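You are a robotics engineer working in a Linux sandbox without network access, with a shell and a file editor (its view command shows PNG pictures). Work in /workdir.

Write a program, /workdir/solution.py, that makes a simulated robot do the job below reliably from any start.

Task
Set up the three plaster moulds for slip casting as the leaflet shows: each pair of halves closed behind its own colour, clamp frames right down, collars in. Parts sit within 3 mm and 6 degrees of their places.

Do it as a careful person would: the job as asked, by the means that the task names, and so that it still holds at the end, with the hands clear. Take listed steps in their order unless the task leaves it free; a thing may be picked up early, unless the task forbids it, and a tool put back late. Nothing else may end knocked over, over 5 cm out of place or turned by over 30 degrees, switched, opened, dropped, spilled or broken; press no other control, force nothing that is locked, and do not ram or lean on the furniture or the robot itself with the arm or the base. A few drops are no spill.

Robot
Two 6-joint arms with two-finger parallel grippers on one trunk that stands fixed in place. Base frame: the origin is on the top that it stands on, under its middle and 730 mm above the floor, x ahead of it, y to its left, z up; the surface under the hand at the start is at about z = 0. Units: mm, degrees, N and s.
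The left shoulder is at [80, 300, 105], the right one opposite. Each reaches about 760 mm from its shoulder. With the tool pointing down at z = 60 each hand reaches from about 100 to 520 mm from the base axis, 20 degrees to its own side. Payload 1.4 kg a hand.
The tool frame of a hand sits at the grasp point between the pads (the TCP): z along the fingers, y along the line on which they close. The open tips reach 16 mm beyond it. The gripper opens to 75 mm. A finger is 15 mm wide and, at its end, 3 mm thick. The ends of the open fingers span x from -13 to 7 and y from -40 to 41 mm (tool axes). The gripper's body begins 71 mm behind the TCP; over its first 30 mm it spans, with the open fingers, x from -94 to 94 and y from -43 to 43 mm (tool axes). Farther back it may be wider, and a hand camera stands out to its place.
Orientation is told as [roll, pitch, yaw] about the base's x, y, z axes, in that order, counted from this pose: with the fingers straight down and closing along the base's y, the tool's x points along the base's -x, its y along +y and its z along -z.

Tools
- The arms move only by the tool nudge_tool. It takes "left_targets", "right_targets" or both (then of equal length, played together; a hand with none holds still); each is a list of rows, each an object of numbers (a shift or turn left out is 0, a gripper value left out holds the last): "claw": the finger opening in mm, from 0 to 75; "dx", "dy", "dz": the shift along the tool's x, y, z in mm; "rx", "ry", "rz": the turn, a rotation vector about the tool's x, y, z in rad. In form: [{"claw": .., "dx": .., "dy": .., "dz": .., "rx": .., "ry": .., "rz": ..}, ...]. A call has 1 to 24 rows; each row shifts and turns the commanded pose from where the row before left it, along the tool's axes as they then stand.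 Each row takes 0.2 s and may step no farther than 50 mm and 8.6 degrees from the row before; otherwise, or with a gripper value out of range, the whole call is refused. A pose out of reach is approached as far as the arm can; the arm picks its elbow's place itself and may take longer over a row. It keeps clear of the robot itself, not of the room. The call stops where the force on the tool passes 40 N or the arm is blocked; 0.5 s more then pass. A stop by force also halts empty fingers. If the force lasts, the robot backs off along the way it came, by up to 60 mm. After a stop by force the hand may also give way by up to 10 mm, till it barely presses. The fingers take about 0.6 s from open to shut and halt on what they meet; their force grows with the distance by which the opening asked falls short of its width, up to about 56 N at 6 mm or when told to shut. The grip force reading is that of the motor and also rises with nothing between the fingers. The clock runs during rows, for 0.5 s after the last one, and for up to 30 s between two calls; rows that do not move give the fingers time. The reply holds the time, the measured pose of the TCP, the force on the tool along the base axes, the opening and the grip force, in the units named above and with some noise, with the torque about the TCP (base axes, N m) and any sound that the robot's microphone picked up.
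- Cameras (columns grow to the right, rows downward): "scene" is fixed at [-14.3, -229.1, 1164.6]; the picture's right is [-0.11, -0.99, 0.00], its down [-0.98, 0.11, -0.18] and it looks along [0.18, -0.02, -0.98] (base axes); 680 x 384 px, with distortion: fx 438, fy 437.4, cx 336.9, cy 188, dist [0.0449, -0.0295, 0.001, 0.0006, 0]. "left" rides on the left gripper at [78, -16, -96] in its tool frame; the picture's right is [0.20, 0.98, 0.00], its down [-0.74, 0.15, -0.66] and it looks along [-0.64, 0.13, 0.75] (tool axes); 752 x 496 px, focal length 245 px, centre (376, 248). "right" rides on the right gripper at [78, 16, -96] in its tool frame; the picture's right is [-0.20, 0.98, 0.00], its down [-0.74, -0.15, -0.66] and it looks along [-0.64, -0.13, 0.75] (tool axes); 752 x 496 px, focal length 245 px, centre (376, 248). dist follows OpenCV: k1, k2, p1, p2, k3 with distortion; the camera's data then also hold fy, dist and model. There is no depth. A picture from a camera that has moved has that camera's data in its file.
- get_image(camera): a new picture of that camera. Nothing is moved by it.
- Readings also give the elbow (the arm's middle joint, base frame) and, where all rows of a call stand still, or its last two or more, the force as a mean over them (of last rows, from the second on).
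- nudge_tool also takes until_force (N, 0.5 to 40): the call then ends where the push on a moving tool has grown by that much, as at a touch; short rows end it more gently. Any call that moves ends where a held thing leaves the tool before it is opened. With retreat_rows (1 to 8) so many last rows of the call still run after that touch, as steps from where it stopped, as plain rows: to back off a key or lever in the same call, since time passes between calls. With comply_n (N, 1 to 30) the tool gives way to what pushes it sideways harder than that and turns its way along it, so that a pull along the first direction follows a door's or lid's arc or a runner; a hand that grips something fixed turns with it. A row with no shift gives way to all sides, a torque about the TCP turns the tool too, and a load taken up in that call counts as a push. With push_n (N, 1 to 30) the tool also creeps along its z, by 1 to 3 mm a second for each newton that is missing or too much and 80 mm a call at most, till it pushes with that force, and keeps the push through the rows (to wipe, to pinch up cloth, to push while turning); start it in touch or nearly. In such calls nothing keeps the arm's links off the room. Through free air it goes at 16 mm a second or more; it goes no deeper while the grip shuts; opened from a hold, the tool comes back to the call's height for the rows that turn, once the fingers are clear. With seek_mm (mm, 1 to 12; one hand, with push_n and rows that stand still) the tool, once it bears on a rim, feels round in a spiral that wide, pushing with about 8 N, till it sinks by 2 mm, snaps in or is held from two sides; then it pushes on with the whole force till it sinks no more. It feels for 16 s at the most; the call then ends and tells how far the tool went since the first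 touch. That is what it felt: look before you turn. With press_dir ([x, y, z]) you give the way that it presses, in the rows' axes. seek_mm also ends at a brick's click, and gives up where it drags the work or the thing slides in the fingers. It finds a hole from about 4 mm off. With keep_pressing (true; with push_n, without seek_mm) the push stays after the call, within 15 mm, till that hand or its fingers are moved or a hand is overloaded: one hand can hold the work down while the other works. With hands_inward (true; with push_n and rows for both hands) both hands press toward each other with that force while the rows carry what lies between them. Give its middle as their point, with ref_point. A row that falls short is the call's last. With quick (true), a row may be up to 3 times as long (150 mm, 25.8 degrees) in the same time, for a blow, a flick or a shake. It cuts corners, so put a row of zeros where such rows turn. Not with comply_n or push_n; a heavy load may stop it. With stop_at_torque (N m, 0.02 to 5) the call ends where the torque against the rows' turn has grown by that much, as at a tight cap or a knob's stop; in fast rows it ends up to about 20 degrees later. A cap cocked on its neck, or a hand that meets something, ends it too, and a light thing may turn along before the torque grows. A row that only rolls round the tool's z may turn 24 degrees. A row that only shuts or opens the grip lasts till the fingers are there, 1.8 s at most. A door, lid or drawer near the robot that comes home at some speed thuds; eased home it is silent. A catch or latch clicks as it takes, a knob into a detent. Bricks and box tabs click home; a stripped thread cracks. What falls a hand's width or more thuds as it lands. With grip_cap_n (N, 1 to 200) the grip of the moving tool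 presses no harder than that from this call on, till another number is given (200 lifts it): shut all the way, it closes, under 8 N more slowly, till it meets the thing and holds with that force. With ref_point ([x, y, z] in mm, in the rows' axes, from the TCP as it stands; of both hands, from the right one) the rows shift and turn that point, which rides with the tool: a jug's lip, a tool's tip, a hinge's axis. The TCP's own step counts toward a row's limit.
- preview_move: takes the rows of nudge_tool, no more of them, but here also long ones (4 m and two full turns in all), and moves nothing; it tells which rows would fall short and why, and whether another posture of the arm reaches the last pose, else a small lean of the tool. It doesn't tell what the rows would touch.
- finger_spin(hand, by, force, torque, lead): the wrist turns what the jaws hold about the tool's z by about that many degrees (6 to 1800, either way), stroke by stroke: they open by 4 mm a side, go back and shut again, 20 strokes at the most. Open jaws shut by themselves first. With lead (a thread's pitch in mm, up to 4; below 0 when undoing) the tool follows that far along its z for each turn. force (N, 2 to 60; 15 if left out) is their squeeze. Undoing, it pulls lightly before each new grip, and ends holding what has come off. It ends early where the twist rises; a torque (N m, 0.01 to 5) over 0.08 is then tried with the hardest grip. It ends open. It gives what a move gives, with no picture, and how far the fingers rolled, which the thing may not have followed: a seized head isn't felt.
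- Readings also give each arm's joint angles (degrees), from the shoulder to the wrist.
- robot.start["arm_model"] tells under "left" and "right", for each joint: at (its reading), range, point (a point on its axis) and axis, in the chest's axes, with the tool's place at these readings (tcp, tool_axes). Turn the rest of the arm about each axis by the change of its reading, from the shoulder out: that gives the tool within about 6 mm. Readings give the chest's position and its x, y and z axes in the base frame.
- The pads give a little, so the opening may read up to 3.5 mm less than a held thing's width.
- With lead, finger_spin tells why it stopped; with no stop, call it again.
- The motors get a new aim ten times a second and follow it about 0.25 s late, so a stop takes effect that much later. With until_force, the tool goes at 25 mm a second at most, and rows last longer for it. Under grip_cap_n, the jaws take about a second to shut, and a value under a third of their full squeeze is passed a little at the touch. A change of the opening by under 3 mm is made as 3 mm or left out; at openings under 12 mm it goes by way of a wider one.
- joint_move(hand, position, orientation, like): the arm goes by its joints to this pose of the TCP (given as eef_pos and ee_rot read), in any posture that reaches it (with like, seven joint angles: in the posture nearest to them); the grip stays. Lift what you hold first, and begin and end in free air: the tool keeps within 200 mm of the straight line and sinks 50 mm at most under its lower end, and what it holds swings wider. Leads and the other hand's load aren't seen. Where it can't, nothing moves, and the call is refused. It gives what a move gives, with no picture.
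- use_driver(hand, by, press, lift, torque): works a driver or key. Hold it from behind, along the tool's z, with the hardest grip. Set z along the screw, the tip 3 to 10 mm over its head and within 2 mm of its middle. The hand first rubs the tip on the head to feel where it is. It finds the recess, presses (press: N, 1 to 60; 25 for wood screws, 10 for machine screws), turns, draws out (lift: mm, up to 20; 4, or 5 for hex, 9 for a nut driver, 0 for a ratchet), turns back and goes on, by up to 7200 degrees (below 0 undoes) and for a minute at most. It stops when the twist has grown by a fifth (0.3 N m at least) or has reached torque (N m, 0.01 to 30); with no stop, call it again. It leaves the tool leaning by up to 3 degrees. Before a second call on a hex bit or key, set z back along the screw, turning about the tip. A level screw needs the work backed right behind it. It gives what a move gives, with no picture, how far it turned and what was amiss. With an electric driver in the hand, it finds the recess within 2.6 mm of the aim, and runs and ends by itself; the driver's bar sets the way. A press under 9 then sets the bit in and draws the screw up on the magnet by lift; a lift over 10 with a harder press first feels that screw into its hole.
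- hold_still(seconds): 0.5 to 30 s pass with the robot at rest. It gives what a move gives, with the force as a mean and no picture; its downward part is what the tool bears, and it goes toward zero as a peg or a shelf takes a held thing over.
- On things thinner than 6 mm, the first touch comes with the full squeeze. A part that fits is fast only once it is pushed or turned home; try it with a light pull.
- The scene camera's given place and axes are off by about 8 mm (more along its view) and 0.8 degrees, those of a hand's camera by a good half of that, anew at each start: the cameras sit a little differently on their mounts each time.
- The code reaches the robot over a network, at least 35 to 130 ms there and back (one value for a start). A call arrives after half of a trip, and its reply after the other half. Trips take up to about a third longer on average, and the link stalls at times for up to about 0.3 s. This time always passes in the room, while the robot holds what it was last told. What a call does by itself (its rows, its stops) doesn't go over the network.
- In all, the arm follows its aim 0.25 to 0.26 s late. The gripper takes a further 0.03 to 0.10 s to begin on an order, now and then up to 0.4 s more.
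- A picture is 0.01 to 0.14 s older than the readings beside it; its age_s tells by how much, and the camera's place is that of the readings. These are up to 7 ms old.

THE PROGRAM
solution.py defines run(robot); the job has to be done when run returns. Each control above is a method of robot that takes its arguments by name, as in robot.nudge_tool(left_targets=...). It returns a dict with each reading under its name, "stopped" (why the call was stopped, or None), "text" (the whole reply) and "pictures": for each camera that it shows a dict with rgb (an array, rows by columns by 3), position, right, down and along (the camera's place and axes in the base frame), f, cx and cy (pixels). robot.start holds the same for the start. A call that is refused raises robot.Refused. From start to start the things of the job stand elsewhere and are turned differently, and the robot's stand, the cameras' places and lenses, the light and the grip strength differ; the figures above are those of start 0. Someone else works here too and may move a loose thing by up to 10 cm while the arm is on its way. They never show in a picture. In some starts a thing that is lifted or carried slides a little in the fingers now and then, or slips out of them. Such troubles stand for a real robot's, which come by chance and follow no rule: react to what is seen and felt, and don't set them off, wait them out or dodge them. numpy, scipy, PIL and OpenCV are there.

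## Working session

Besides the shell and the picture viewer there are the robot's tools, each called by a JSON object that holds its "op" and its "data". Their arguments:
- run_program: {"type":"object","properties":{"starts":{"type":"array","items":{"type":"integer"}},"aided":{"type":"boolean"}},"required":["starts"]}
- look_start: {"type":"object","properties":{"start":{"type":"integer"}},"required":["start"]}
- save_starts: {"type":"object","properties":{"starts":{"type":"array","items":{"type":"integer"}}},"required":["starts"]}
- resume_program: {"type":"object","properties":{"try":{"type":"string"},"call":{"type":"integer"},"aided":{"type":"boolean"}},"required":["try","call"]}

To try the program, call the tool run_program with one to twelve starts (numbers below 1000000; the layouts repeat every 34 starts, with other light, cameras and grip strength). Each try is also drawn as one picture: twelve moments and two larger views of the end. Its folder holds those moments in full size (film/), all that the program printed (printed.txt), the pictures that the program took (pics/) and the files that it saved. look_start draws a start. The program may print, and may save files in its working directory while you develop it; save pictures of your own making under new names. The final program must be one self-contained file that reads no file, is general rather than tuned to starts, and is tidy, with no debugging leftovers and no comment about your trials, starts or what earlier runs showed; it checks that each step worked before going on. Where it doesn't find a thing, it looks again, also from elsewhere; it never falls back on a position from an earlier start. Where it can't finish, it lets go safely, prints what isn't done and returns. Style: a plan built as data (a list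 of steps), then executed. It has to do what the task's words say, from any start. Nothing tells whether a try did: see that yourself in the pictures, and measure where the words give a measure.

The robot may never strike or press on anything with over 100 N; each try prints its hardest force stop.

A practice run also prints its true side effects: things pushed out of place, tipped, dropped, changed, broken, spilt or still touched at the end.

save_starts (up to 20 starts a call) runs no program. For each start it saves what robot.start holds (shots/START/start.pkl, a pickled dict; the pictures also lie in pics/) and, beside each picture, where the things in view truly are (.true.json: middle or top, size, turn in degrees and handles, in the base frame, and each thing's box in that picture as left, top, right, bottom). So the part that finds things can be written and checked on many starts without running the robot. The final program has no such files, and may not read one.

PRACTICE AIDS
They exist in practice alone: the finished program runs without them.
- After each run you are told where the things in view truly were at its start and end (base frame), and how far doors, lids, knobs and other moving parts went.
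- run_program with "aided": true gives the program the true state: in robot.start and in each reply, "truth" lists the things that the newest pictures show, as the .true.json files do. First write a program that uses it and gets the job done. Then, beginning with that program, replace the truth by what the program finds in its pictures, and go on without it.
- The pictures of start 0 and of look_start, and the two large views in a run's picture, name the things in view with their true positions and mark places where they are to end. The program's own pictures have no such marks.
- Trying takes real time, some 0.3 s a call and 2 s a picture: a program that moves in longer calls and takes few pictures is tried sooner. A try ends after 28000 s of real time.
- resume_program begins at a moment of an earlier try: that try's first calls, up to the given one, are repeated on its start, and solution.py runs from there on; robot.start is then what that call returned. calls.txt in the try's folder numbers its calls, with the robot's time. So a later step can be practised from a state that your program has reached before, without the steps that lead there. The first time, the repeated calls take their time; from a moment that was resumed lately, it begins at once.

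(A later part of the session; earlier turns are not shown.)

```bash
cd /workdir && cat src/c_fit.py src/d_arm.py
```

```text
# ---------------------------------------------------------------- fitting shapes to pictures

def blocked(planes, eye, points, margin=0.3):
    """Which of the points a convex body hides from the eye."""
    at_eye = planes[:, :3] @ eye + planes[:, 3] + margin
    at_point = points @ planes[:, :3].T + planes[:, 3] + margin
    with np.errstate(divide="ignore", invalid="ignore"):
        crossing = at_eye / (at_eye - at_point)
    enters = np.where(at_eye > 0, np.where(at_point > 0, 2.0, crossing), 0).max(1)
    leaves = np.where((at_eye <= 0) & (at_point > 0), crossing, 1).min(1)
    return enters < leaves


def visible_edges(shape, eye):
    """Points, tangents and weights of the edges that show from an eye given in the shape's axes."""
    view = unit(eye - shape.points)
    a, b = (view * shape.faces).sum(1), (view * shape.others).sum(1)
    front, back = np.maximum(a, b), np.minimum(a, b)
    rim = back < 0.0
    keep = (front > 0.12) & (rim | ((back > 0.15) & (shape.weights > 0)))
    points, tangents = shape.points[keep], shape.tangents[keep]
    weights = (np.abs(shape.weights) * np.where(rim, 1, 0.6))[keep]
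    for radius, low, high in shape.barrels:
        reach = math.hypot(eye[0], eye[1])
        if reach > radius + 1:
            heights = np.linspace(low + 2, high - 2, 5)
            for turn in math.atan2(eye[1], eye[0]) + np.array([-1, 1]) * math.acos(radius / reach):
                points = np.vstack([points, [(radius * math.cos(turn), radius * math.sin(turn), z) for z in heights]])
                tangents, weights = np.vstack([tangents, np.tile(Z, (5, 1))]), np.r_[weights, np.ones(5)]
    hidden = np.zeros(len(points), bool)
    for planes in shape.planes:
        hidden |= blocked(planes, eye, points)
    return points[~hidden], tangents[~hidden], weights[~hidden]


def disc(radius):
    return cv2.getStructuringElement(cv2.MORPH_ELLIPSE, (2 * radius + 1, 2 * radius + 1))


PAD = 48


class Picture:
    def __init__(self, data):
        self.rgb = np.asarray(data["rgb"])
        self.smooth = cv2.GaussianBlur(self.rgb.astype(np.float32), (0, 0), 0.7)
        self.f, self.middle = data["f"], np.array([data["cx"], data["cy"]]) - 0.5
        self.size = np.array(self.rgb.shape[1::-1])
        u, _, vt = np.linalg.svd(np.column_stack([data["right"], data["down"], data["along"]]))
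        self.camera = pose(data["position"], u @ vt)
        self.free = np.ones(self.rgb.shape[:2], bool)
        self.responses = None

    def painted(self, solids, seen, grow=0):
        """A mask of where convex solids show."""
        mask = np.zeros(self.rgb.shape[:2], np.uint8)
        for corners in solids:
            there = apply(seen, corners)
            if there[:, 2].min() > 5:
                outline = cv2.convexHull(self.pixels(there).clip(-9000, 9000).astype(np.float32))
                cv2.fillConvexPoly(mask, (outline * 8).round().astype(np.int32), 1, shift=3)
        if grow:
            mask = cv2.dilate(mask, disc(grow))
        return mask > 0

    def edge_maps(self):
        """For eight directions, how clearly an edge with that normal passes near each pixel."""
        if self.responses is None:
            image = cv2.GaussianBlur(self.smooth, (0, 0), 0.7)
            gx, gy = (cv2.Sobel(image, -1, *order, scale=1 / 8) for order in ((1, 0), (0, 1)))
            add = np.ones((1, 3), np.float32)
            xx, xy, yy = (cv2.transform(a, add) for a in (gx * gx, gx * gy, gy * gy))
            least = 1.2 + 0.003 * cv2.transform(image, add)
            strength = np.clip((np.sqrt(xx + yy) / least - 1) / 2.5, 0, 1) * self.free
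            maps = []
            for turn in np.arange(8) * math.pi / 8:
                c, s = math.cos(turn), math.sin(turn)
                share = (c * c * xx + 2 * c * s * xy + s * s * yy) / (xx + yy + 1e-6)
                share *= share
                maps.append(cv2.GaussianBlur(strength * share * share, (0, 0), 1.0))
            maps = np.array(maps)
            self.responses = np.pad(maps - 0.6 * maps.mean(0), ((0, 0), (PAD, PAD), (PAD, PAD)))
        return self.responses

    def slide(self, shape, seen, reach, hiders=(), most=140):
        """Slides the shape's outline over the picture; gives the best score and the pose that goes with it."""
        _, pixels, normals, weights = self.edges(shape, seen, hiders)
        if len(pixels) < 12:
            return 0.0, seen
        every = 1 + len(pixels) // most
        pixels, normals, weights = pixels[::every], normals[::every], weights[::every].astype(np.float32)
        reach = int(min(reach, PAD))
        kinds = np.round(np.arctan2(normals[:, 1], normals[:, 0]) / (math.pi / 8)).astype(int) % 8
        cells = pixels.round().astype(int) + PAD - reach
        windows = np.lib.stride_tricks.sliding_window_view(self.edge_maps(), (2 * reach + 1,) * 2, (1, 2))
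        scores = np.tensordot(weights / weights.sum(), windows[kinds, cells[:, 1], cells[:, 0]], 1)
        row, column = np.unravel_index(scores.argmax(), scores.shape)
        middle = pixels.mean(0)
        before, after = self.rays(np.array([middle, middle + (column - reach, row - reach)]))
        depth = apply(seen, shape.centre)[2]
        return float(scores[row, column]), shifted(seen, (after - before) * depth)

    def rays(self, pixels):
        return np.column_stack([(pixels - self.middle) / self.f, np.ones(len(pixels))])

    def pixels(self, points):
        """Where points, given in the camera's axes, show."""
        return self.f * points[:, :2] / np.maximum(points[:, 2:], 1.0) + self.middle

    def shows(self, pixels):
        inside = ((pixels > 3) & (pixels < self.size - 4)).all(1)
        cells = np.where(inside[:, None], pixels, 0).round().astype(int)
        return inside & self.free[cells[:, 1], cells[:, 0]]

    def edges(self, shape, seen, hiders=()):
        """The model's edge points (own axes) with their pixels, image normals and weights."""
        points, tangents, weights = visible_edges(shape, inv(seen)[:3, 3])
        there = apply(seen, points)
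        pixels = self.pixels(there)
        keep = self.shows(pixels) & (there[:, 2] > 20)
        for other, place in hiders:
            back = inv(place)
            for planes in other.planes:
                keep &= ~blocked(planes, back[:3, 3], apply(back, there), 0.5)
        along = self.pixels(apply(seen, points + tangents)) - pixels
        weights = weights * np.minimum(1, np.linalg.norm(along, axis=1) * shape.spacing / 3)
        normals = unit(along[:, ::-1] * (1, -1))
        return points[keep], pixels[keep], normals[keep], weights[keep]

    def search(self, pixels, normals, reach, count=3):
        """The strongest steps in colour across each edge point: offsets in pixels and strengths from 0 to 1."""
        steps = np.arange(-reach - 2, reach + 3)
        profile = 0
        for side in (-1.3, 0, 1.3):
            at = (pixels + side * normals[:, ::-1] * (1, -1))[:, None] + steps[:, None] * normals[:, None]
            profile = profile + cv2.remap(self.smooth, at.astype(np.float32), None, cv2.INTER_CUBIC,
                                          borderMode=cv2.BORDER_REPLICATE) / 3
        slope = np.linalg.norm(profile[:, 2:] - profile[:, :-2], axis=2) / 2
        before, here, after = slope[:, :-2], slope[:, 1:-1], slope[:, 2:]
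        least = 1.5 + 0.012 * profile[:, 2:-2].mean(2)
        peaks = np.where((here > before) & (here >= after) & (here > least), here, 0)
        where = steps[2:-2] + (before - after) / np.minimum(2 * (before - 2 * here + after), -1e-6)
        best = np.argsort(-peaks, axis=1)[:, :count]
        peaks, least, where = (np.take_along_axis(a, best, 1) for a in (peaks, least, where))
        strength = np.clip((peaks - least) / (3 * least), 0, 1) * np.sqrt(peaks / np.maximum(peaks[:, :1], 1e-6))
        return np.where(peaks > 0, where, 0), strength

    def slopes(self, points, seen, normals):
        """How far each point moves along its image normal for a step of the pose in the camera's axes."""
        there = apply(seen, points)
        scale = self.f / there[:, 2:]
        pull = np.column_stack([normals, -(normals * there[:, :2]).sum(1) / there[:, 2]]) * scale
        return np.hstack([pull, np.cross(there - seen[:3, 3], pull)])


@dataclass
class Fit:
    seen: np.ndarray          # the thing's pose in the camera's axes
    info: np.ndarray          # how sharply the picture alone fixes that pose
    pull: np.ndarray          # the picture's pull away from it, where a prior held it back
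    support: float            # the share of its visible edges that were found
    length: float             # the weight of its visible edges


def fit_shape(picture, shape, seen, prior=None, hiders=(), reaches=(6, 4, 2, 2)):
    """Moves a pose until the shape's edges lie on the picture's. The prior is (pose, information)."""
    anchor, stiffness = prior or (seen, np.diag([1 / 30 ** 2] * 3 + [1 / (20 * DEG) ** 2] * 3))
    for reach in reaches:
        points, pixels, normals, weights = picture.edges(shape, seen, hiders)
        if len(points) < 8:
            return Fit(seen, np.zeros((6, 6)), np.zeros(6), 0.0, 0.0)
        where, strength = picture.search(pixels, normals, reach)
        for width in (0.6 * reach, 0.4 * reach, 0.3 * reach):
            moved = ((picture.pixels(apply(seen, points)) - pixels) * normals).sum(1)
            gaps = where - moved[:, None]
            belief = strength * np.exp(-0.5 * (gaps / width) ** 2)
            choice = belief.argmax(1)[:, None]
            gaps, belief = np.take_along_axis(gaps, choice, 1)[:, 0], np.take_along_axis(belief, choice, 1)[:, 0]
            slopes = picture.slopes(points, seen, normals)
            weighted = slopes.T * (belief * weights / max(1.0, 0.3 * reach) ** 2)
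            info, pull = weighted @ slopes, weighted @ gaps
            step = np.linalg.solve(info + stiffness, pull + stiffness @ offset(seen, anchor))
            seen = stepped(seen, step)
    found = np.sqrt(strength) * np.exp(-0.5 * ((where - moved[:, None]) / 0.9) ** 2)
    return Fit(seen, info, pull - info @ step, float(found.max(1) @ weights / weights.sum()), float(weights.sum()))


def track(picture, shape, seen, doubt, hiders=()):
    """Fits a shape near where it is expected; doubt is the covariance of that pose."""
    points, pixels, normals, _ = picture.edges(shape, seen, hiders)
    if len(points) < 8:
        return fit_shape(picture, shape, seen, hiders=hiders, reaches=(2,))
    slopes = picture.slopes(points, seen, normals)
    bends = slopes - normals @ np.linalg.lstsq(normals, slopes, rcond=0.05)[0]
    sway, bend = (math.sqrt(((s @ doubt) * s).sum(1).mean()) for s in (slopes, bends))
    prior, start = (seen, np.linalg.inv(2 * doubt)), seen
    if sway > 1.2:
        count = int(min(bend ** 2 * 1.5, 60))
        steps = np.random.default_rng(0).multivariate_normal(np.zeros(6), doubt, count)
        across = np.diag([1.0, 1.0, 0, 0, 0, 0]) * (shape.radius < 100)
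        tries = [picture.slide(shape, stepped(seen, step - across @ step), 3 + 4 * sway, hiders)
                 for step in [np.zeros(6), *steps]]
        start = max(tries, key=lambda t: t[0])[1]
    reaches = (3, 2, 2) if bend < 0.8 else (5, 3, 2, 2) if bend < 2 else (8, 6, 4, 3, 2, 2)
    return fit_shape(picture, shape, start, prior, hiders, reaches)


def find_mount(picture, hand, opening, given):
    """The camera's true pose on its hand, from where the fingers show; given is its nominal pose."""
    shape, seen = finger_shape(hand, opening), inv(given)
    prior = seen, np.diag([1 / 5.0 ** 2] * 3 + [1 / (0.3 * DEG) ** 2] * 3)
    tries = [picture.slide(shape, shifted(seen, depth * Z), 26) for depth in range(-15, 16, 3)]
    fit = fit_shape(picture, shape, max(tries, key=lambda t: t[0])[1], prior, reaches=(5, 3, 2, 2))
    return inv(fit.seen)


# ---------------------------------------------------------------- the arms

JOINTS = [0, 1, 3, 4, 5, 6]
ZERO = np.array([0, 0, 0, 0, 90, 0]) * DEG
LEAST_REVERSAL = np.array([0.1, 0.15, 0.15, 0.1, 0.12, 0.3]) * DEG
SHYNESS = np.array([0, 0, 0, 0.08, 0.12, 0.08]) * DEG     # a wrist joint that turns back had better fall short


def turns(axis, angles):
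    """Rotation matrices about one of the base axes, for an array of angles."""
    c, s = np.cos(angles), np.sin(angles)
    i, j = (axis + 1) % 3, (axis + 2) % 3
    matrices = np.zeros(np.shape(angles) + (3, 3))
    matrices[..., axis, axis] = 1
    matrices[..., i, i], matrices[..., j, j], matrices[..., j, i], matrices[..., i, j] = c, c, s, -s
    return matrices


class Linkage:
    """An arm's geometry. Its joints: swing, shoulder, elbow, wrist pitch, wrist tilt and roll."""

    def __init__(self, model, chest):
        points, axes = np.array(model["point"])[JOINTS] + chest, np.array(model["axis"])[JOINTS]
        tool = np.array(model["tool_axes"]).T
        mirror = np.sign(axes[0, 2])
        self.signs = np.array([mirror, 1, 1, 1, mirror, mirror])
        q = self.joints(model["at"])
        self.limits = np.sort((np.array(model["range"])[JOINTS].T * DEG - ZERO) * self.signs, axis=0)
        self.base = points[0] * (1, 1, 0)
        flat = (points - self.base) @ turns(2, q[0])
        self.shoulder = flat[1] * (1, 0, 1)
        pitches = turns(1, np.cumsum(q[1:4]))
        self.links = [(flat[i + 2] - flat[i + 1]) @ pitches[i] * keep
                      for i, keep in enumerate([(0, 0, 1), (1, 0, 1), (0, 0, 1)])]
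        wrist = self.base + turns(2, q[0]) @ (self.shoulder + sum(p @ link for p, link in zip(pitches, self.links)))
        self.tip = (np.array(model["tcp"]) + chest - wrist) @ tool * (1, 0, 1)

    def joints(self, reading):
        return (np.array(reading)[JOINTS] * DEG - ZERO) * self.signs

    def chain(self, q):
        """The shoulder, elbow and two wrist points, and the tool's pose; q may hold many postures."""
        swing = turns(2, q[..., 0])
        points = [self.base + swing @ self.shoulder]
        for i, link in enumerate(self.links):
            frame = swing @ turns(1, q[..., 1:i + 2].sum(-1))
            points.append(points[-1] + frame @ link)
        tool = np.zeros(q.shape[:-1] + (4, 4))
        tool[..., :3, :3] = frame @ turns(0, q[..., 4]) @ turns(2, q[..., 5])
        tool[..., :3, 3], tool[..., 3, 3] = points[-1] + tool[..., :3, :3] @ self.tip, 1
        return np.stack(points, -2), tool

    def tool(self, q):
        return self.chain(q)[1]

    def jacobian(self, q):
        """The tool's step for a turn of each joint."""
        points, tool = self.chain(q)
        swing = turns(2, q[0])
        axes = np.array([Z, swing[:, 1], swing[:, 1], swing[:, 1], swing @ turns(1, q[1:4].sum())[:, 0], tool[:3, 2]])
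        return np.vstack([np.cross(axes, tool[:3, 3] - np.vstack([self.base, points, points[-1]])).T, axes.T])

    def solve(self, tool):
        """The posture for a pose of the tool (or many); not a number where it is too far."""
        turn = tool[..., :3, :3]
        wrist = tool[..., :3, 3] - turn @ self.tip - self.base
        swing = np.arctan2(wrist[..., 1], wrist[..., 0])
        rest = turns(2, -swing) @ turn
        pitch = np.arctan2(rest[..., 0, 2], rest[..., 2, 2]) % (2 * math.pi)
        upper, fore, last = (norm(link) for link in self.links)
        out = np.hypot(wrist[..., 0], wrist[..., 1]) - last * np.sin(pitch) - self.shoulder[0]
        up = wrist[..., 2] - last * np.cos(pitch) - self.shoulder[2]
        with np.errstate(invalid="ignore"):
            bend = np.arccos((out ** 2 + up ** 2 - upper ** 2 - fore ** 2) / (2 * upper * fore))
        shoulder = np.arctan2(out, up) - np.arctan2(fore * np.sin(bend), upper + fore * np.cos(bend))
        elbow = bend - math.atan2(self.links[1][0], self.links[1][2])
        return np.stack([swing, shoulder, elbow, pitch - shoulder - elbow, np.arcsin(-rest[..., 1, 2].clip(-1, 1)),
                         np.arctan2(rest[..., 1, 0], rest[..., 1, 1])], -1)

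    def room(self, q):
        """How far a posture stays from the ends of the joints; below zero where it can't be taken."""
        return np.nan_to_num(np.minimum(q - self.limits[0], self.limits[1] - q).min(-1), nan=-1.0)


def as_rows(tools):
    return [dict(zip(("dx", "dy", "dz", "rx", "ry", "rz"), map(float, offset(np.eye(4), inv(a) @ b))))
            for a, b in zip(tools, tools[1:])]


class Arm:
    """Drives one arm by postures, and makes up for the friction that leaves each joint short of its aim."""

    def __init__(self, robot, hand):
        self.robot, self.hand = robot, hand
        self.linkage = Linkage(robot.start["arm_model"][hand], np.array(robot.start["chest position"]))
        self.q = self.linkage.joints(robot.start[f"{hand}_joint angles"])
        self.lash, self.heading, self.play = np.zeros(6), np.zeros(6), np.full(6, 0.1 * DEG)
        self.read(robot.start)
        self.aim, self.shunned = self.q.copy(), []
        self.friction = np.array([0.33, 1.05, 0.85, 0.58, 0.63, 0.58]) * DEG
        self.doubt = np.diag(np.repeat([0.6, 0.12], 6) * DEG) ** 2
        picture = Picture(robot.start["pictures"][hand])
        self.mount = find_mount(picture, hand, self.opening, inv(self.linkage.tool(self.q)) @ picture.camera)

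    def read(self, reply):
        self.opening, self.force, place, rpy, angles = (reply[f"{self.hand}_{name}"] for name in (
            "grip_width", "contact_force", "eef_pos", "ee_rot", "joint angles"))
        tool = pose(place, Rotation.from_euler("xyz", rpy, degrees=True).as_matrix() @ TOOL_DOWN)
        q = self.linkage.joints(angles)
        weights = np.array([1, 1, 1, 1 / DEG, 1 / DEG, 1 / DEG]) ** 2
        slopes = self.linkage.jacobian(q)
        q += np.linalg.solve(slopes.T * weights @ slopes + np.eye(6) / DEG ** 2,
                             slopes.T * weights @ offset(self.linkage.tool(q), tool))
        self.reach(q)

    def reach(self, q):
        """Notes a new posture, and on which side of its play it leaves each joint."""
        self.lash, self.q = np.clip(self.lash + (q - self.q) / self.play, -1, 1), q

    @property
    def link(self):
        """The posture of the links, which trail their motors by the play."""
        return self.q - self.play * self.lash

    def rows(self, path, stride):
        """The rows that lead the links through the postures; the slack is taken up before the first leg.

        Without any postures, the rows ease off, so that the arm presses on nothing.
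        """
        aims, q = [self.aim], self.link
        if not path:
            aims, self.heading = list(np.linspace(self.aim, self.within(self.q), 3)), np.zeros(6)
        for goal in path:
            turning = (goal - q) * self.heading < 0
            moves = np.abs(goal - q) > np.where(turning, LEAST_REVERSAL, 0.03 * DEG)
            self.heading = np.where(moves, np.sign(goal - q), self.heading)
            lead = np.where(moves, (self.friction + self.play - SHYNESS * turning) * self.heading, aims[-1] - q)
            goal = np.where(moves, goal, q)
            if len(aims) == 1 and 0.4 * DEG < np.abs(q + lead - aims[-1]).max() < 4 * DEG:
                aims.append(self.within(q + 0.15 * (aims[-1] - q) + 0.85 * lead))
            start, end = aims[-1], self.within(goal + lead)
            count = 1
            while True:
                leg = np.linspace(start, end, count + 1)
                tools = self.linkage.tool(leg)
                steps = np.array([offset(a, b) for a, b in zip(tools, tools[1:])])
                excess = max(np.linalg.norm(steps[:, :3], axis=1).max() / stride,
                             np.linalg.norm(steps[:, 3:], axis=1).max() / (8.3 * DEG))
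                if excess <= 1:
                    break
                count = max(count + 1, math.ceil(count * excess))
            aims.extend(leg[1:])
            q = goal
        self.aim = aims[-1].copy()
        return as_rows(self.linkage.tool(np.array(aims)))

    def within(self, q):
        return np.clip(q, self.linkage.limits[0] + 1.5 * DEG, self.linkage.limits[1] - 1.5 * DEG)

    def learn(self, before, settled, free):
        """After a move in free air, mends the idea of the aim and of the friction by how far each joint trails."""
        travel, linkage = np.abs(self.q - before), self.linkage
        carry = np.eye(12)
        carry[:6, :6] = np.linalg.solve(linkage.jacobian(self.q), lever(
            linkage.tool(self.q)[:3, 3] - linkage.tool(before)[:3, 3]) @ linkage.jacobian(before))
        self.doubt = carry @ self.doubt @ carry.T + np.diag(np.repeat([1, 0.1], 6)) * DEG ** 2 * (
            0.001 + 0.015 * travel.sum())
        for joint, heading in enumerate(self.heading if free else ()):
            behind = self.aim[joint] - self.q[joint]
            if travel[joint] < 0.25 * DEG or self.lash[joint] * heading <= 0:
                heading = np.sign(behind)
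                if abs(behind) < self.friction[joint]:
                    continue
            slope, surprise = np.kron([1, heading], np.eye(6)[joint]), behind - heading * self.friction[joint]
            noise = (0.1 * DEG + min(0.1 * DEG if settled else 0.3 * DEG, 0.02 * travel[joint])) ** 2
            self.doubt[joint, joint] += max(0, surprise ** 2 / 4 - noise - slope @ self.doubt @ slope)
            gain = self.doubt @ slope / (slope @ self.doubt @ slope + noise)
            self.aim -= gain[:6] * surprise
            self.friction += gain[6:] * surprise
            self.doubt -= np.outer(gain, slope @ self.doubt)


def drive(paths, stride=45, claw=None, rest=0, free=True, **options):
    """Plays paths of postures, one for each arm given, at once; tells why the move was stopped, if it was."""
    before = {arm: arm.q for arm in paths}
    rows = {arm: arm.rows(path, stride) for arm, path in paths.items()}
    count = max(1, max(map(len, rows.values())) + rest)
    for own in rows.values():
        own.extend({} for _ in range(count - len(own)))
        if claw is not None:
            own[0]["claw"] = float(claw)
    robot = next(iter(paths)).robot
    for first in range(0, count, 24):
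        reply = robot.nudge_tool(**{f"{arm.hand}_targets": own[first:first + 24] for arm, own in rows.items()},
                                 **options)
        stopped = reply["stopped"] or ("out of reach" if "out of reach" in reply["text"] else None)
        if stopped:
            break
    for arm, path in paths.items():
        for passed in path[:-1]:
            arm.reach(passed)
        arm.read(reply)
        arm.behind = arm.aim - arm.q  #DEV
        if stopped:
            arm.aim, arm.heading = arm.q.copy(), np.zeros(6)
            arm.doubt[:6, :6] += np.eye(6) * (0.7 * DEG) ** 2
        arm.learn(before[arm], rest > 2, free and rest > 1 and not stopped and norm(arm.force) < 8)
    log_drive(paths, count, reply)  #DEV
    return stopped
```

```bash
cd /workdir && cat src/e_world.py src/h_steps.py src/j_job.py x_dev.py
```

```text
# ---------------------------------------------------------------- where the hands and the things truly are

def spread(place, turn):
    """A pose's covariance from its standard deviations in mm and in degrees."""
    return np.diag(np.r_[np.broadcast_to(place, 3), np.broadcast_to(turn, 3) * DEG] ** 2)


def in_axes(frame):
    """Maps a step in the outer axes to the same step in the frame's axes."""
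    return np.kron(np.eye(2), frame[:3, :3].T)


# An arm's errors: joint offsets, joint play, its stand, its hand, and a rest that changes with the posture.
ERROR_MEANS = np.array([np.array([0, 0.5, 0, 0, 0, 0]) * DEG, np.array([0.1, 0.05, 0, 0.1, 0.12, 0.15]) * DEG,
                        [0, 0, 0, 0, -0.8 * DEG, 0], [-1.5, 0, 0, 0, 0, 0], np.zeros(6)])
ERROR_SIGMAS = np.array([np.array([0.8, 0.8, 2.2, 3, 1.5, 1.5]) * DEG, np.array([5, 5, 3, 15, 10, 25]) * DEG / 100,
                         [10, 3, 6, 0.4 * DEG, 0.9 * DEG, 0.3 * DEG], [1.5, 1.5, 3, *[0.3 * DEG] * 3],
                         [1.2, 1.2, 1.2, *[0.4 * DEG] * 3]])


@dataclass(eq=False)
class Thing:
    shape: Shape
    pose: np.ndarray
    slot: np.ndarray          # its rows in the world's covariance
    absent: bool = False      # it is not at that pose any more
    lost: bool = False        # and it has to be looked for
    misses: int = 0           # how often in a row it did not show where it should

    @property
    def centre(self):
        return apply(self.pose, self.shape.centre)

    def lose(self):
        self.absent = self.lost = True


class World:
    """A Kalman filter over the errors of both arms and the poses of all things."""

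    def __init__(self, arms):
        self.arms, self.things = arms, []
        self.errors = {arm.hand: ERROR_MEANS.copy() for arm in arms}
        self.slots = {arm.hand: i * 30 + np.arange(30) for i, arm in enumerate(arms)}
        self.last_postures = {arm.hand: arm.q for arm in arms}
        self.covariance = np.diag(np.tile(ERROR_SIGMAS.ravel() ** 2, len(arms)))

    def add(self, shape, place, doubt):
        size = len(self.covariance)
        self.covariance = np.pad(self.covariance, (0, 6))
        self.things.append(Thing(shape, place, size + np.arange(6)))
        self.put(self.things[-1], place, doubt)
        return self.things[-1]

    def put(self, thing, place, doubt, base=None):
        """Gives a thing a new pose, whose doubt is its own or comes on top of that of the thing that it stands on."""
        thing.pose, thing.absent, thing.lost, thing.misses = place, False, False, 0
        self.covariance[thing.slot], self.covariance[:, thing.slot] = 0, 0
        if base:
            arm = lever(place[:3, 3] - base.pose[:3, 3])
            self.covariance[thing.slot] = arm @ self.covariance[base.slot]
            self.covariance[:, thing.slot] = self.covariance[:, base.slot] @ arm.T
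        self.covariance[np.ix_(thing.slot, thing.slot)] += doubt

    def loosen(self, things, doubt):
        """Allows that the things have been moved as one."""
        rows = np.concatenate([thing.slot for thing in things])
        spreading = np.vstack([lever(thing.pose[:3, 3] - things[0].pose[:3, 3]) for thing in things])
        self.covariance[np.ix_(rows, rows)] += spreading @ doubt @ spreading.T

    def tool(self, arm, q=None):
        """The tool's true pose now, or in another posture with the play in its middle."""
        offsets, play, stand, hand, rest = self.errors[arm.hand]
        plain = arm.linkage.tool((arm.q - play * arm.lash if q is None else q) + offsets)
        return stepped(plain, lever(plain[:3, 3] - arm.linkage.base) @ stand + in_axes(plain).T @ hand + rest)

    def camera(self, arm):
        return self.tool(arm) @ arm.mount

    def posture(self, arm, goal, frame=np.eye(4), slack=None):
        """The posture that truly brings a frame that rides on the tool to the goal.

        Given some slack, the big joints, which move by jerks, stay at rest where the others will do.
        """
        offsets = self.errors[arm.hand][0]
        fresh = arm.linkage.solve(goal @ inv(frame)) - offsets
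        tries = [] if slack is None else [(arm.link, [3, 4, 5]), (arm.link, [1, 3, 4, 5])]
        weights = np.ones(6) if slack is None else 1 / slack
        for q, joints in [*tries, (fresh if np.isfinite(fresh).all() else arm.link, list(range(6)))]:
            q = q.copy()
            for _ in range(5):
                tool = self.tool(arm, q)
                error = weights * offset(tool @ frame, goal)
                slopes = weights[:, None] * (lever(tool[:3, :3] @ frame[:3, 3]) @ arm.linkage.jacobian(q + offsets))
                q[joints] += np.linalg.lstsq(slopes[:, joints], error, rcond=None)[0].clip(-0.3, 0.3)
            if np.abs(error).max() < 0.75 and arm.linkage.room(q) > 2 * DEG:
                break
        return q

    def advance(self, arm):
        """Lets the part of the arm's error that can't be foreseen fade as the arm moves."""
        travel = np.abs(arm.q - self.last_postures[arm.hand])
        self.last_postures[arm.hand] = arm.q
        kept, rows = math.exp(-travel.sum() / (40 * DEG) - 0.004), self.slots[arm.hand][24:]
        self.errors[arm.hand][4] *= kept
        self.covariance[rows] *= kept
        self.covariance[:, rows] *= kept
        loose = arm.linkage.jacobian(arm.q) * np.minimum(travel + 0.03 * DEG, 0.6 * ERROR_MEANS[1])
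        self.covariance[np.ix_(rows, rows)] += (1 - kept ** 2) * np.diag(ERROR_SIGMAS[4] ** 2) + loose @ loose.T

    def sight(self, arm, thing):
        """The thing's expected pose in the camera, its slopes against the filter's state, and its covariance."""
        tool, joints = self.tool(arm), arm.linkage.jacobian(arm.q)
        own = np.hstack([joints, -joints * arm.lash, lever(tool[:3, 3] - arm.linkage.base), in_axes(tool).T, np.eye(6)])
        camera = tool @ arm.mount
        slopes = np.zeros((6, len(self.covariance)))
        slopes[:, thing.slot] = in_axes(camera)
        slopes[:, self.slots[arm.hand]] = -in_axes(camera) @ lever(thing.pose[:3, 3] - tool[:3, 3]) @ own
        seen = inv(camera) @ thing.pose
        blur = spread(0.1 + norm(seen[:3, 3]) ** 2 / 150000, 0.15 if thing.shape.radius > 100 else 0.5)
        return seen, slopes, slopes @ self.covariance @ slopes.T + blur

    def observe(self, arm, thing, fit):
        """Takes in a fit; one that the filter would not have believed counts less."""
        seen, slopes, doubt = self.sight(arm, thing)
        pull = fit.pull - fit.info @ offset(fit.seen, seen)
        force = np.linalg.solve(np.eye(6) + fit.info @ doubt, pull)
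        doubt = doubt * max(1.0, force @ doubt @ force / 25)
        gain = self.covariance @ slopes.T @ np.linalg.inv(np.eye(6) + fit.info @ doubt)
        change = gain @ pull
        self.covariance -= gain @ fit.info @ slopes @ self.covariance
        self.covariance = (self.covariance + self.covariance.T) / 2
        for other in self.arms:
            self.errors[other.hand] += change[self.slots[other.hand]].reshape(5, 6)
            other.play = self.errors[other.hand][1].clip(0.03 * DEG, DEG)
        for other in self.things:
            other.pose = stepped(other.pose, change[other.slot])


# ---------------------------------------------------------------- the plan

@dataclass(frozen=True)
class Step:
    """One part to be put in its place on the bed."""
    stage: str
    colour: str
    shape: Shape
    height: float             # of its place over the bed's underside
    fits: tuple = ()          # the earlier stages that it is lined up with
    turned: bool = False
    depth: float = 0.0        # how far it sinks into or over what takes it
    slide: float = 0.0        # how far it is slid along the bed

    @property
    def place(self):
        return pose((POCKETS[self.colour], 0, self.height), turns(2, math.pi * self.turned))

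    def __str__(self):
        return f"{self.stage} of the {self.colour} mould"


def leaflet_steps():
    """The leaflet's steps in their order; within each, the three moulds may be served in any order."""
    base, halves = FLOOR + FOOT, ("left half", "right half")
    return [
        [Step("foot", c, FOOT_SHAPE, FLOOR, depth=6) for c in POCKETS],
        [Step("left half", c, HALF_SHAPES[c], base, ("foot",), slide=8) for c in POCKETS],
        [Step("right half", c, HALF_SHAPES[c], base, ("left half",), turned=True, slide=8) for c in POCKETS],
        [Step("frame", c, FRAME_SHAPE, base + HEIGHTS[c] - SHOULDER, halves, depth=SHOULDER) for c in POCKETS],
        [Step("collar", c, COLLAR_SHAPE, base + HEIGHTS[c] - SPIGOT, halves, depth=SPIGOT) for c in POCKETS],
    ]


def ending(router, step, goal, mould):
    """The costs of each way to hold the part as it goes into its place; mould holds the parts already there."""
    terrain = Terrain(router.sight, [router.thing, *mould])
    costs = np.maximum(*(router.costs(goal @ pose(way), terrain) for way in ((0, 0, 0), (-step.slide, 0, step.depth))))
    top = step.shape.outline[:, 2].max()
    for g, grip in enumerate(router.grips):
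        lean = angle(grip.pose[:3, 2], -Z)
        costs[:, :, g] += np.inf if lean > 41 * DEG else (lean / (25 * DEG)) ** 2
        if step.turned:
            beside, above = overhang(grip, step.shape, top - SHOULDER + 1), overhang(grip, step.shape, top)
            costs[:, :, g] += np.inf if beside > -1.5 else 1.0 * (above > -1)
    return costs


# ---------------------------------------------------------------- the job

SEARCHED = [np.array([x, y, 20.0]) for x in (60, 230, 400) for y in range(-500, 501, 200)]


class Job:
    PATIENCE = 7                      # troubles in a row before it gives up

    def __init__(self, robot, stages):
        self.hands, self.stages = Hands(robot), stages
        self.world, self.sight = self.hands.world, self.hands.sight
        self.placed, self.chance = {}, np.random.default_rng(0)

    @property
    def bed(self):
        return next(thing for thing in self.world.things if thing.shape is BED_SHAPE)

    def mould(self, colour):
        return [thing for step, thing in self.placed.items() if step.colour == colour]

    def misfit(self, step, thing):
        """How a thing lies against the step's place, in the bed's axes."""
        seen = inv(self.bed.pose) @ thing.pose
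        errors = np.array([offset(step.place, seen @ twin) for twin in thing.shape.twins])
        return errors[np.abs(errors[:, 5]).argmin()] * (1, 1, 1, 1, 1, thing.shape is not COLLAR_SHAPE)

    def goal(self, step):
        """The step's place, lined up with the parts that it has to fit."""
        partners = [self.misfit(other, thing) for other, thing in self.placed.items()
                    if other.colour == step.colour and other.stage in step.fits]
        return self.bed.pose @ stepped(step.place, np.mean(partners or [np.zeros(6)], 0) * (1, 1, 0, 0, 0, 1))

    def take_stock(self):
        views = self.hands.survey()
        self.sight.settle(views)
        self.sight.take_stock(views)
        self.sight.cloth = self.sight.clutter(views)
        log_scene(self)  #DEV

    def search(self, shape, near=None):
        """Looks for a thing of that shape: first around a place where it was, then all over the table."""
        spots = [(spot + self.chance.uniform(-50, 50, 3) * (1, 1, 0), 2) for spot in SEARCHED]
        if near is not None:
            spots = [(np.r_[near[:2], 20], 5), *sorted(spots, key=lambda spot: norm(spot[0] - near))]
        views, wanted = [], self.sight.missing()[shape]
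        for spot, count in spots:
            for view in self.hands.views_of(spot, count):
                views.append(view)
                if len(views) > 1:
                    self.sight.take_stock(views[-12:], len(views) > 3)
                if self.sight.missing().get(shape, 0) < wanted:
                    log_scene(self)  #DEV
                    return
        raise Trouble(f"a {shape.name} is nowhere to be seen")

    def find_lost(self, shapes):
        """Looks again for what has left its place, and for things of these shapes that have not been seen yet."""
        for thing in self.world.things:
            if thing.misses > 2 and thing.shape in WANTED and thing not in self.placed.values() and not thing.absent:
                thing.lose()
        for thing in list(self.world.things):
            if thing.lost:
                log("== LOST", thing.shape.name, thing.centre.round())  #DEV
                riders = {rider: inv(thing.pose) @ rider.pose for rider in self.placed.values() if thing is self.bed}
                for rider in riders:
                    rider.absent = True
                self.search(thing.shape, thing.centre)
                for rider, place in riders.items():
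                    self.world.put(rider, thing.pose @ place, spread((1.5, 1.5, 0.2), (0.2, 0.2, 2)), thing)
        for shape in (BED_SHAPE, *shapes):
            if shape in self.sight.missing():
                self.search(shape)

    def choose(self, steps):
        """The cheapest next move for any of the steps, with its step and its thing."""
        options = []
        for thing in self.world.things:
            if not thing.absent and thing not in self.placed.values() and any(thing.shape is s.shape for s in steps):
                router = Router(self.sight, thing)
                for step in steps:
                    if step.shape is thing.shape:
                        goal = self.bed.pose @ step.place
                        move = router.route(goal, ending(router, step, goal, self.mould(step.colour)))
                        options += [(move, step, thing)] * (move is not None)
        if not options:
            raise Trouble(f"there is no way to do the {steps[0]}")
        move, step, thing = min(options, key=lambda option: option[0].cost)
        ends = thing.pose @ move.pick, move.goal @ move.grip.pose
        if all(self.hands.permits(move.arm, tool, move.grip.width + SLACK) for tool in ends):
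            return move, step, thing
        return self.choose(steps)

    def do(self, move, step, thing):
        hands, bed, riders = self.hands, self.bed, list(self.placed.values())
        log("== DO", step, move.arm.hand, move.final, round(move.cost, 1), thing.centre.round(), round(angle(move.grip.pose[:3, 2], -Z) / DEG))  #DEV
        side = inv(bed.pose @ step.place) @ move.goal
        hands.pick(thing, move)
        if not move.final:
            return hands.set_down(move.goal)

        def goal():
            return self.goal(step) @ side

        watched = [bed, *self.mould(step.colour)]
        hands.bring(goal() @ pose(-step.slide * X), max(step.depth + 16, 22))
        hands.confirm(bed, spread((2, 2, 0.1), (0.05, 0.05, 0.7)), riders)
        if step.slide:
            hands.slide_in(goal, step.slide, watched)
        else:
            hands.insert(goal, step.depth, watched)
        self.world.loosen([bed, *riders], spread((0.7, 0.7, 0.05), (0.02, 0.02, 0.3)))
        for rider in watched[2:]:
            self.world.loosen([rider], spread((1, 1, 0.05), (0.05, 0.05, 1)))
        hands.release(bed)
        error = self.misfit(step, thing)
        log("== RESULT", step, show(error), [show(self.misfit(s, t)) for s, t in self.placed.items() if t in watched[2:]])  #DEV
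        if (np.abs(error) > slack(2.6, 2, 3.5, 4)).any():
            raise Trouble(f"the {step} does not sit right")
        self.placed[step] = thing
        seated = bed.pose @ stepped(step.place, error * (1, 1, 0, 0, 0, 1))
        self.world.put(thing, seated, spread((0.8, 0.8, 0.3), (0.3, 0.3, 1.2)), bed)

    def put_away(self):
        """Sets the load down on free ground."""
        load = self.hands.load
        load.thing.pose = self.world.tool(self.hands.arm) @ load.pose
        place = Router(self.sight, load.thing).refuge(load.move)
        log("== PUT AWAY", place is not None and place[:3, 3].round())  #DEV
        if place is None:
            raise Trouble(f"there is no room for the {load.thing.shape.name}")
        self.hands.set_down(place)

    def work(self, stage):
        """Does the steps of a stage; tells whether they are all done."""
        troubles = 0
        while (steps := [step for step in stage if step not in self.placed]) and troubles < self.PATIENCE:
            try:
                self.find_lost({step.shape for step in steps})
                if self.hands.load:
                    self.put_away()
                else:
                    self.do(*self.choose(steps))
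                    troubles *= not any(step in self.placed for step in steps)
            except Trouble as trouble:
                log("== TROUBLE", trouble)  #DEV
                troubles += 1
                self.hands.back_off()
        return not steps

    def run(self):
        self.take_stock()
        for stage in self.stages:
            if not self.work(stage):
                break
        with contextlib.suppress(Trouble):
            if self.hands.load:
                self.put_away()
            self.hands.use(None)
        undone = [str(step) for stage in self.stages for step in stage if step not in self.placed]
        print(f"Not done: {', '.join(undone)}." if undone else "All three moulds are set up.")


def run(robot):
    Job(robot, leaflet_steps()).run()
import pickle as _pk, time as _tm, traceback as _tb
_L=dict(f=None,views=[],n=0,scenes=[],drives=[],stages=5)
def show(e): return '['+' '.join('%.1f'%v for v in np.asarray(e)*[1,1,1,57.3,57.3,57.3])+']'
def log(*a):
    if _L['f']: 
        with np.printoptions(precision=2,suppress=True,linewidth=200): print(*['%.2f'%x if isinstance(x,float) else x for x in a],file=_L['f'],flush=True)
def log_drive(paths,count,r):
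    import re
    t=' | '.join(l for l in r.get('text','').splitlines() if l.strip() and not re.match(r'(left_|right_|clock|chest|left joints|right joints)',l))
    for a in paths:
        log('  drive',a.hand[0],count,'t%.1f'%r['clock'],'F',np.round(a.force).astype(int),'w%.1f'%a.opening,'behind',(a.behind/DEG).round(1),'h',a.heading.astype(int),t[:400] if t!=_L.get('t') else '');_L['t']=t
        _L['drives'].append(dict(hand=a.hand,q=a.q,behind=a.behind,aim=a.aim.copy(),friction=a.friction.copy(),heading=a.heading,text=r.get('text'),clock=r['clock']))
def note_view(v): v.n=_L['n'];_L['n']+=1
def log_view(v,fits,hiders):
    if not _L['f']: return
    _L['views'].append(dict(n=v.n,hand=v.hand,q=v.q,lash=v.lash,camera=v.camera,mount=v.mount,fits=[(t.shape.name,f.seen,f.support,f.length,inv(v.camera)@t.pose) for t,f in fits.items()],load=[(s.name,T) for s,T in hiders]))
    if v.n>21: log('look',v.n,' '.join('%s:%d'%(t.shape.name.replace(' half','')[:5],100*f.support) for t,f in list(fits.items())[:7]))
def log_scene(job):
    _L['scenes'].append(dict(things=[(t.shape.name,t.pose) for t in job.world.things if not t.absent],H=job.sight.cloth,errors={k:v.copy() for k,v in job.world.errors.items()}))
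    log('== SCENE missing',[s.name for s in job.sight.missing()])
_run=globals().get('run')
def run(robot):
    _L['f']=open('log.txt','w');t0=_tm.process_time()
    try: _run(robot)
    except Exception: log('== CRASH',_tb.format_exc());print('CRASH')
    finally:
        log('== END cpu',_tm.process_time()-t0);_pk.dump(dict(views=_L['views'],scenes=_L['scenes'],drives=_L['drives'],start={k:v for k,v in robot.start.items() if k!='pictures'}),open('log.pkl','wb'))
```

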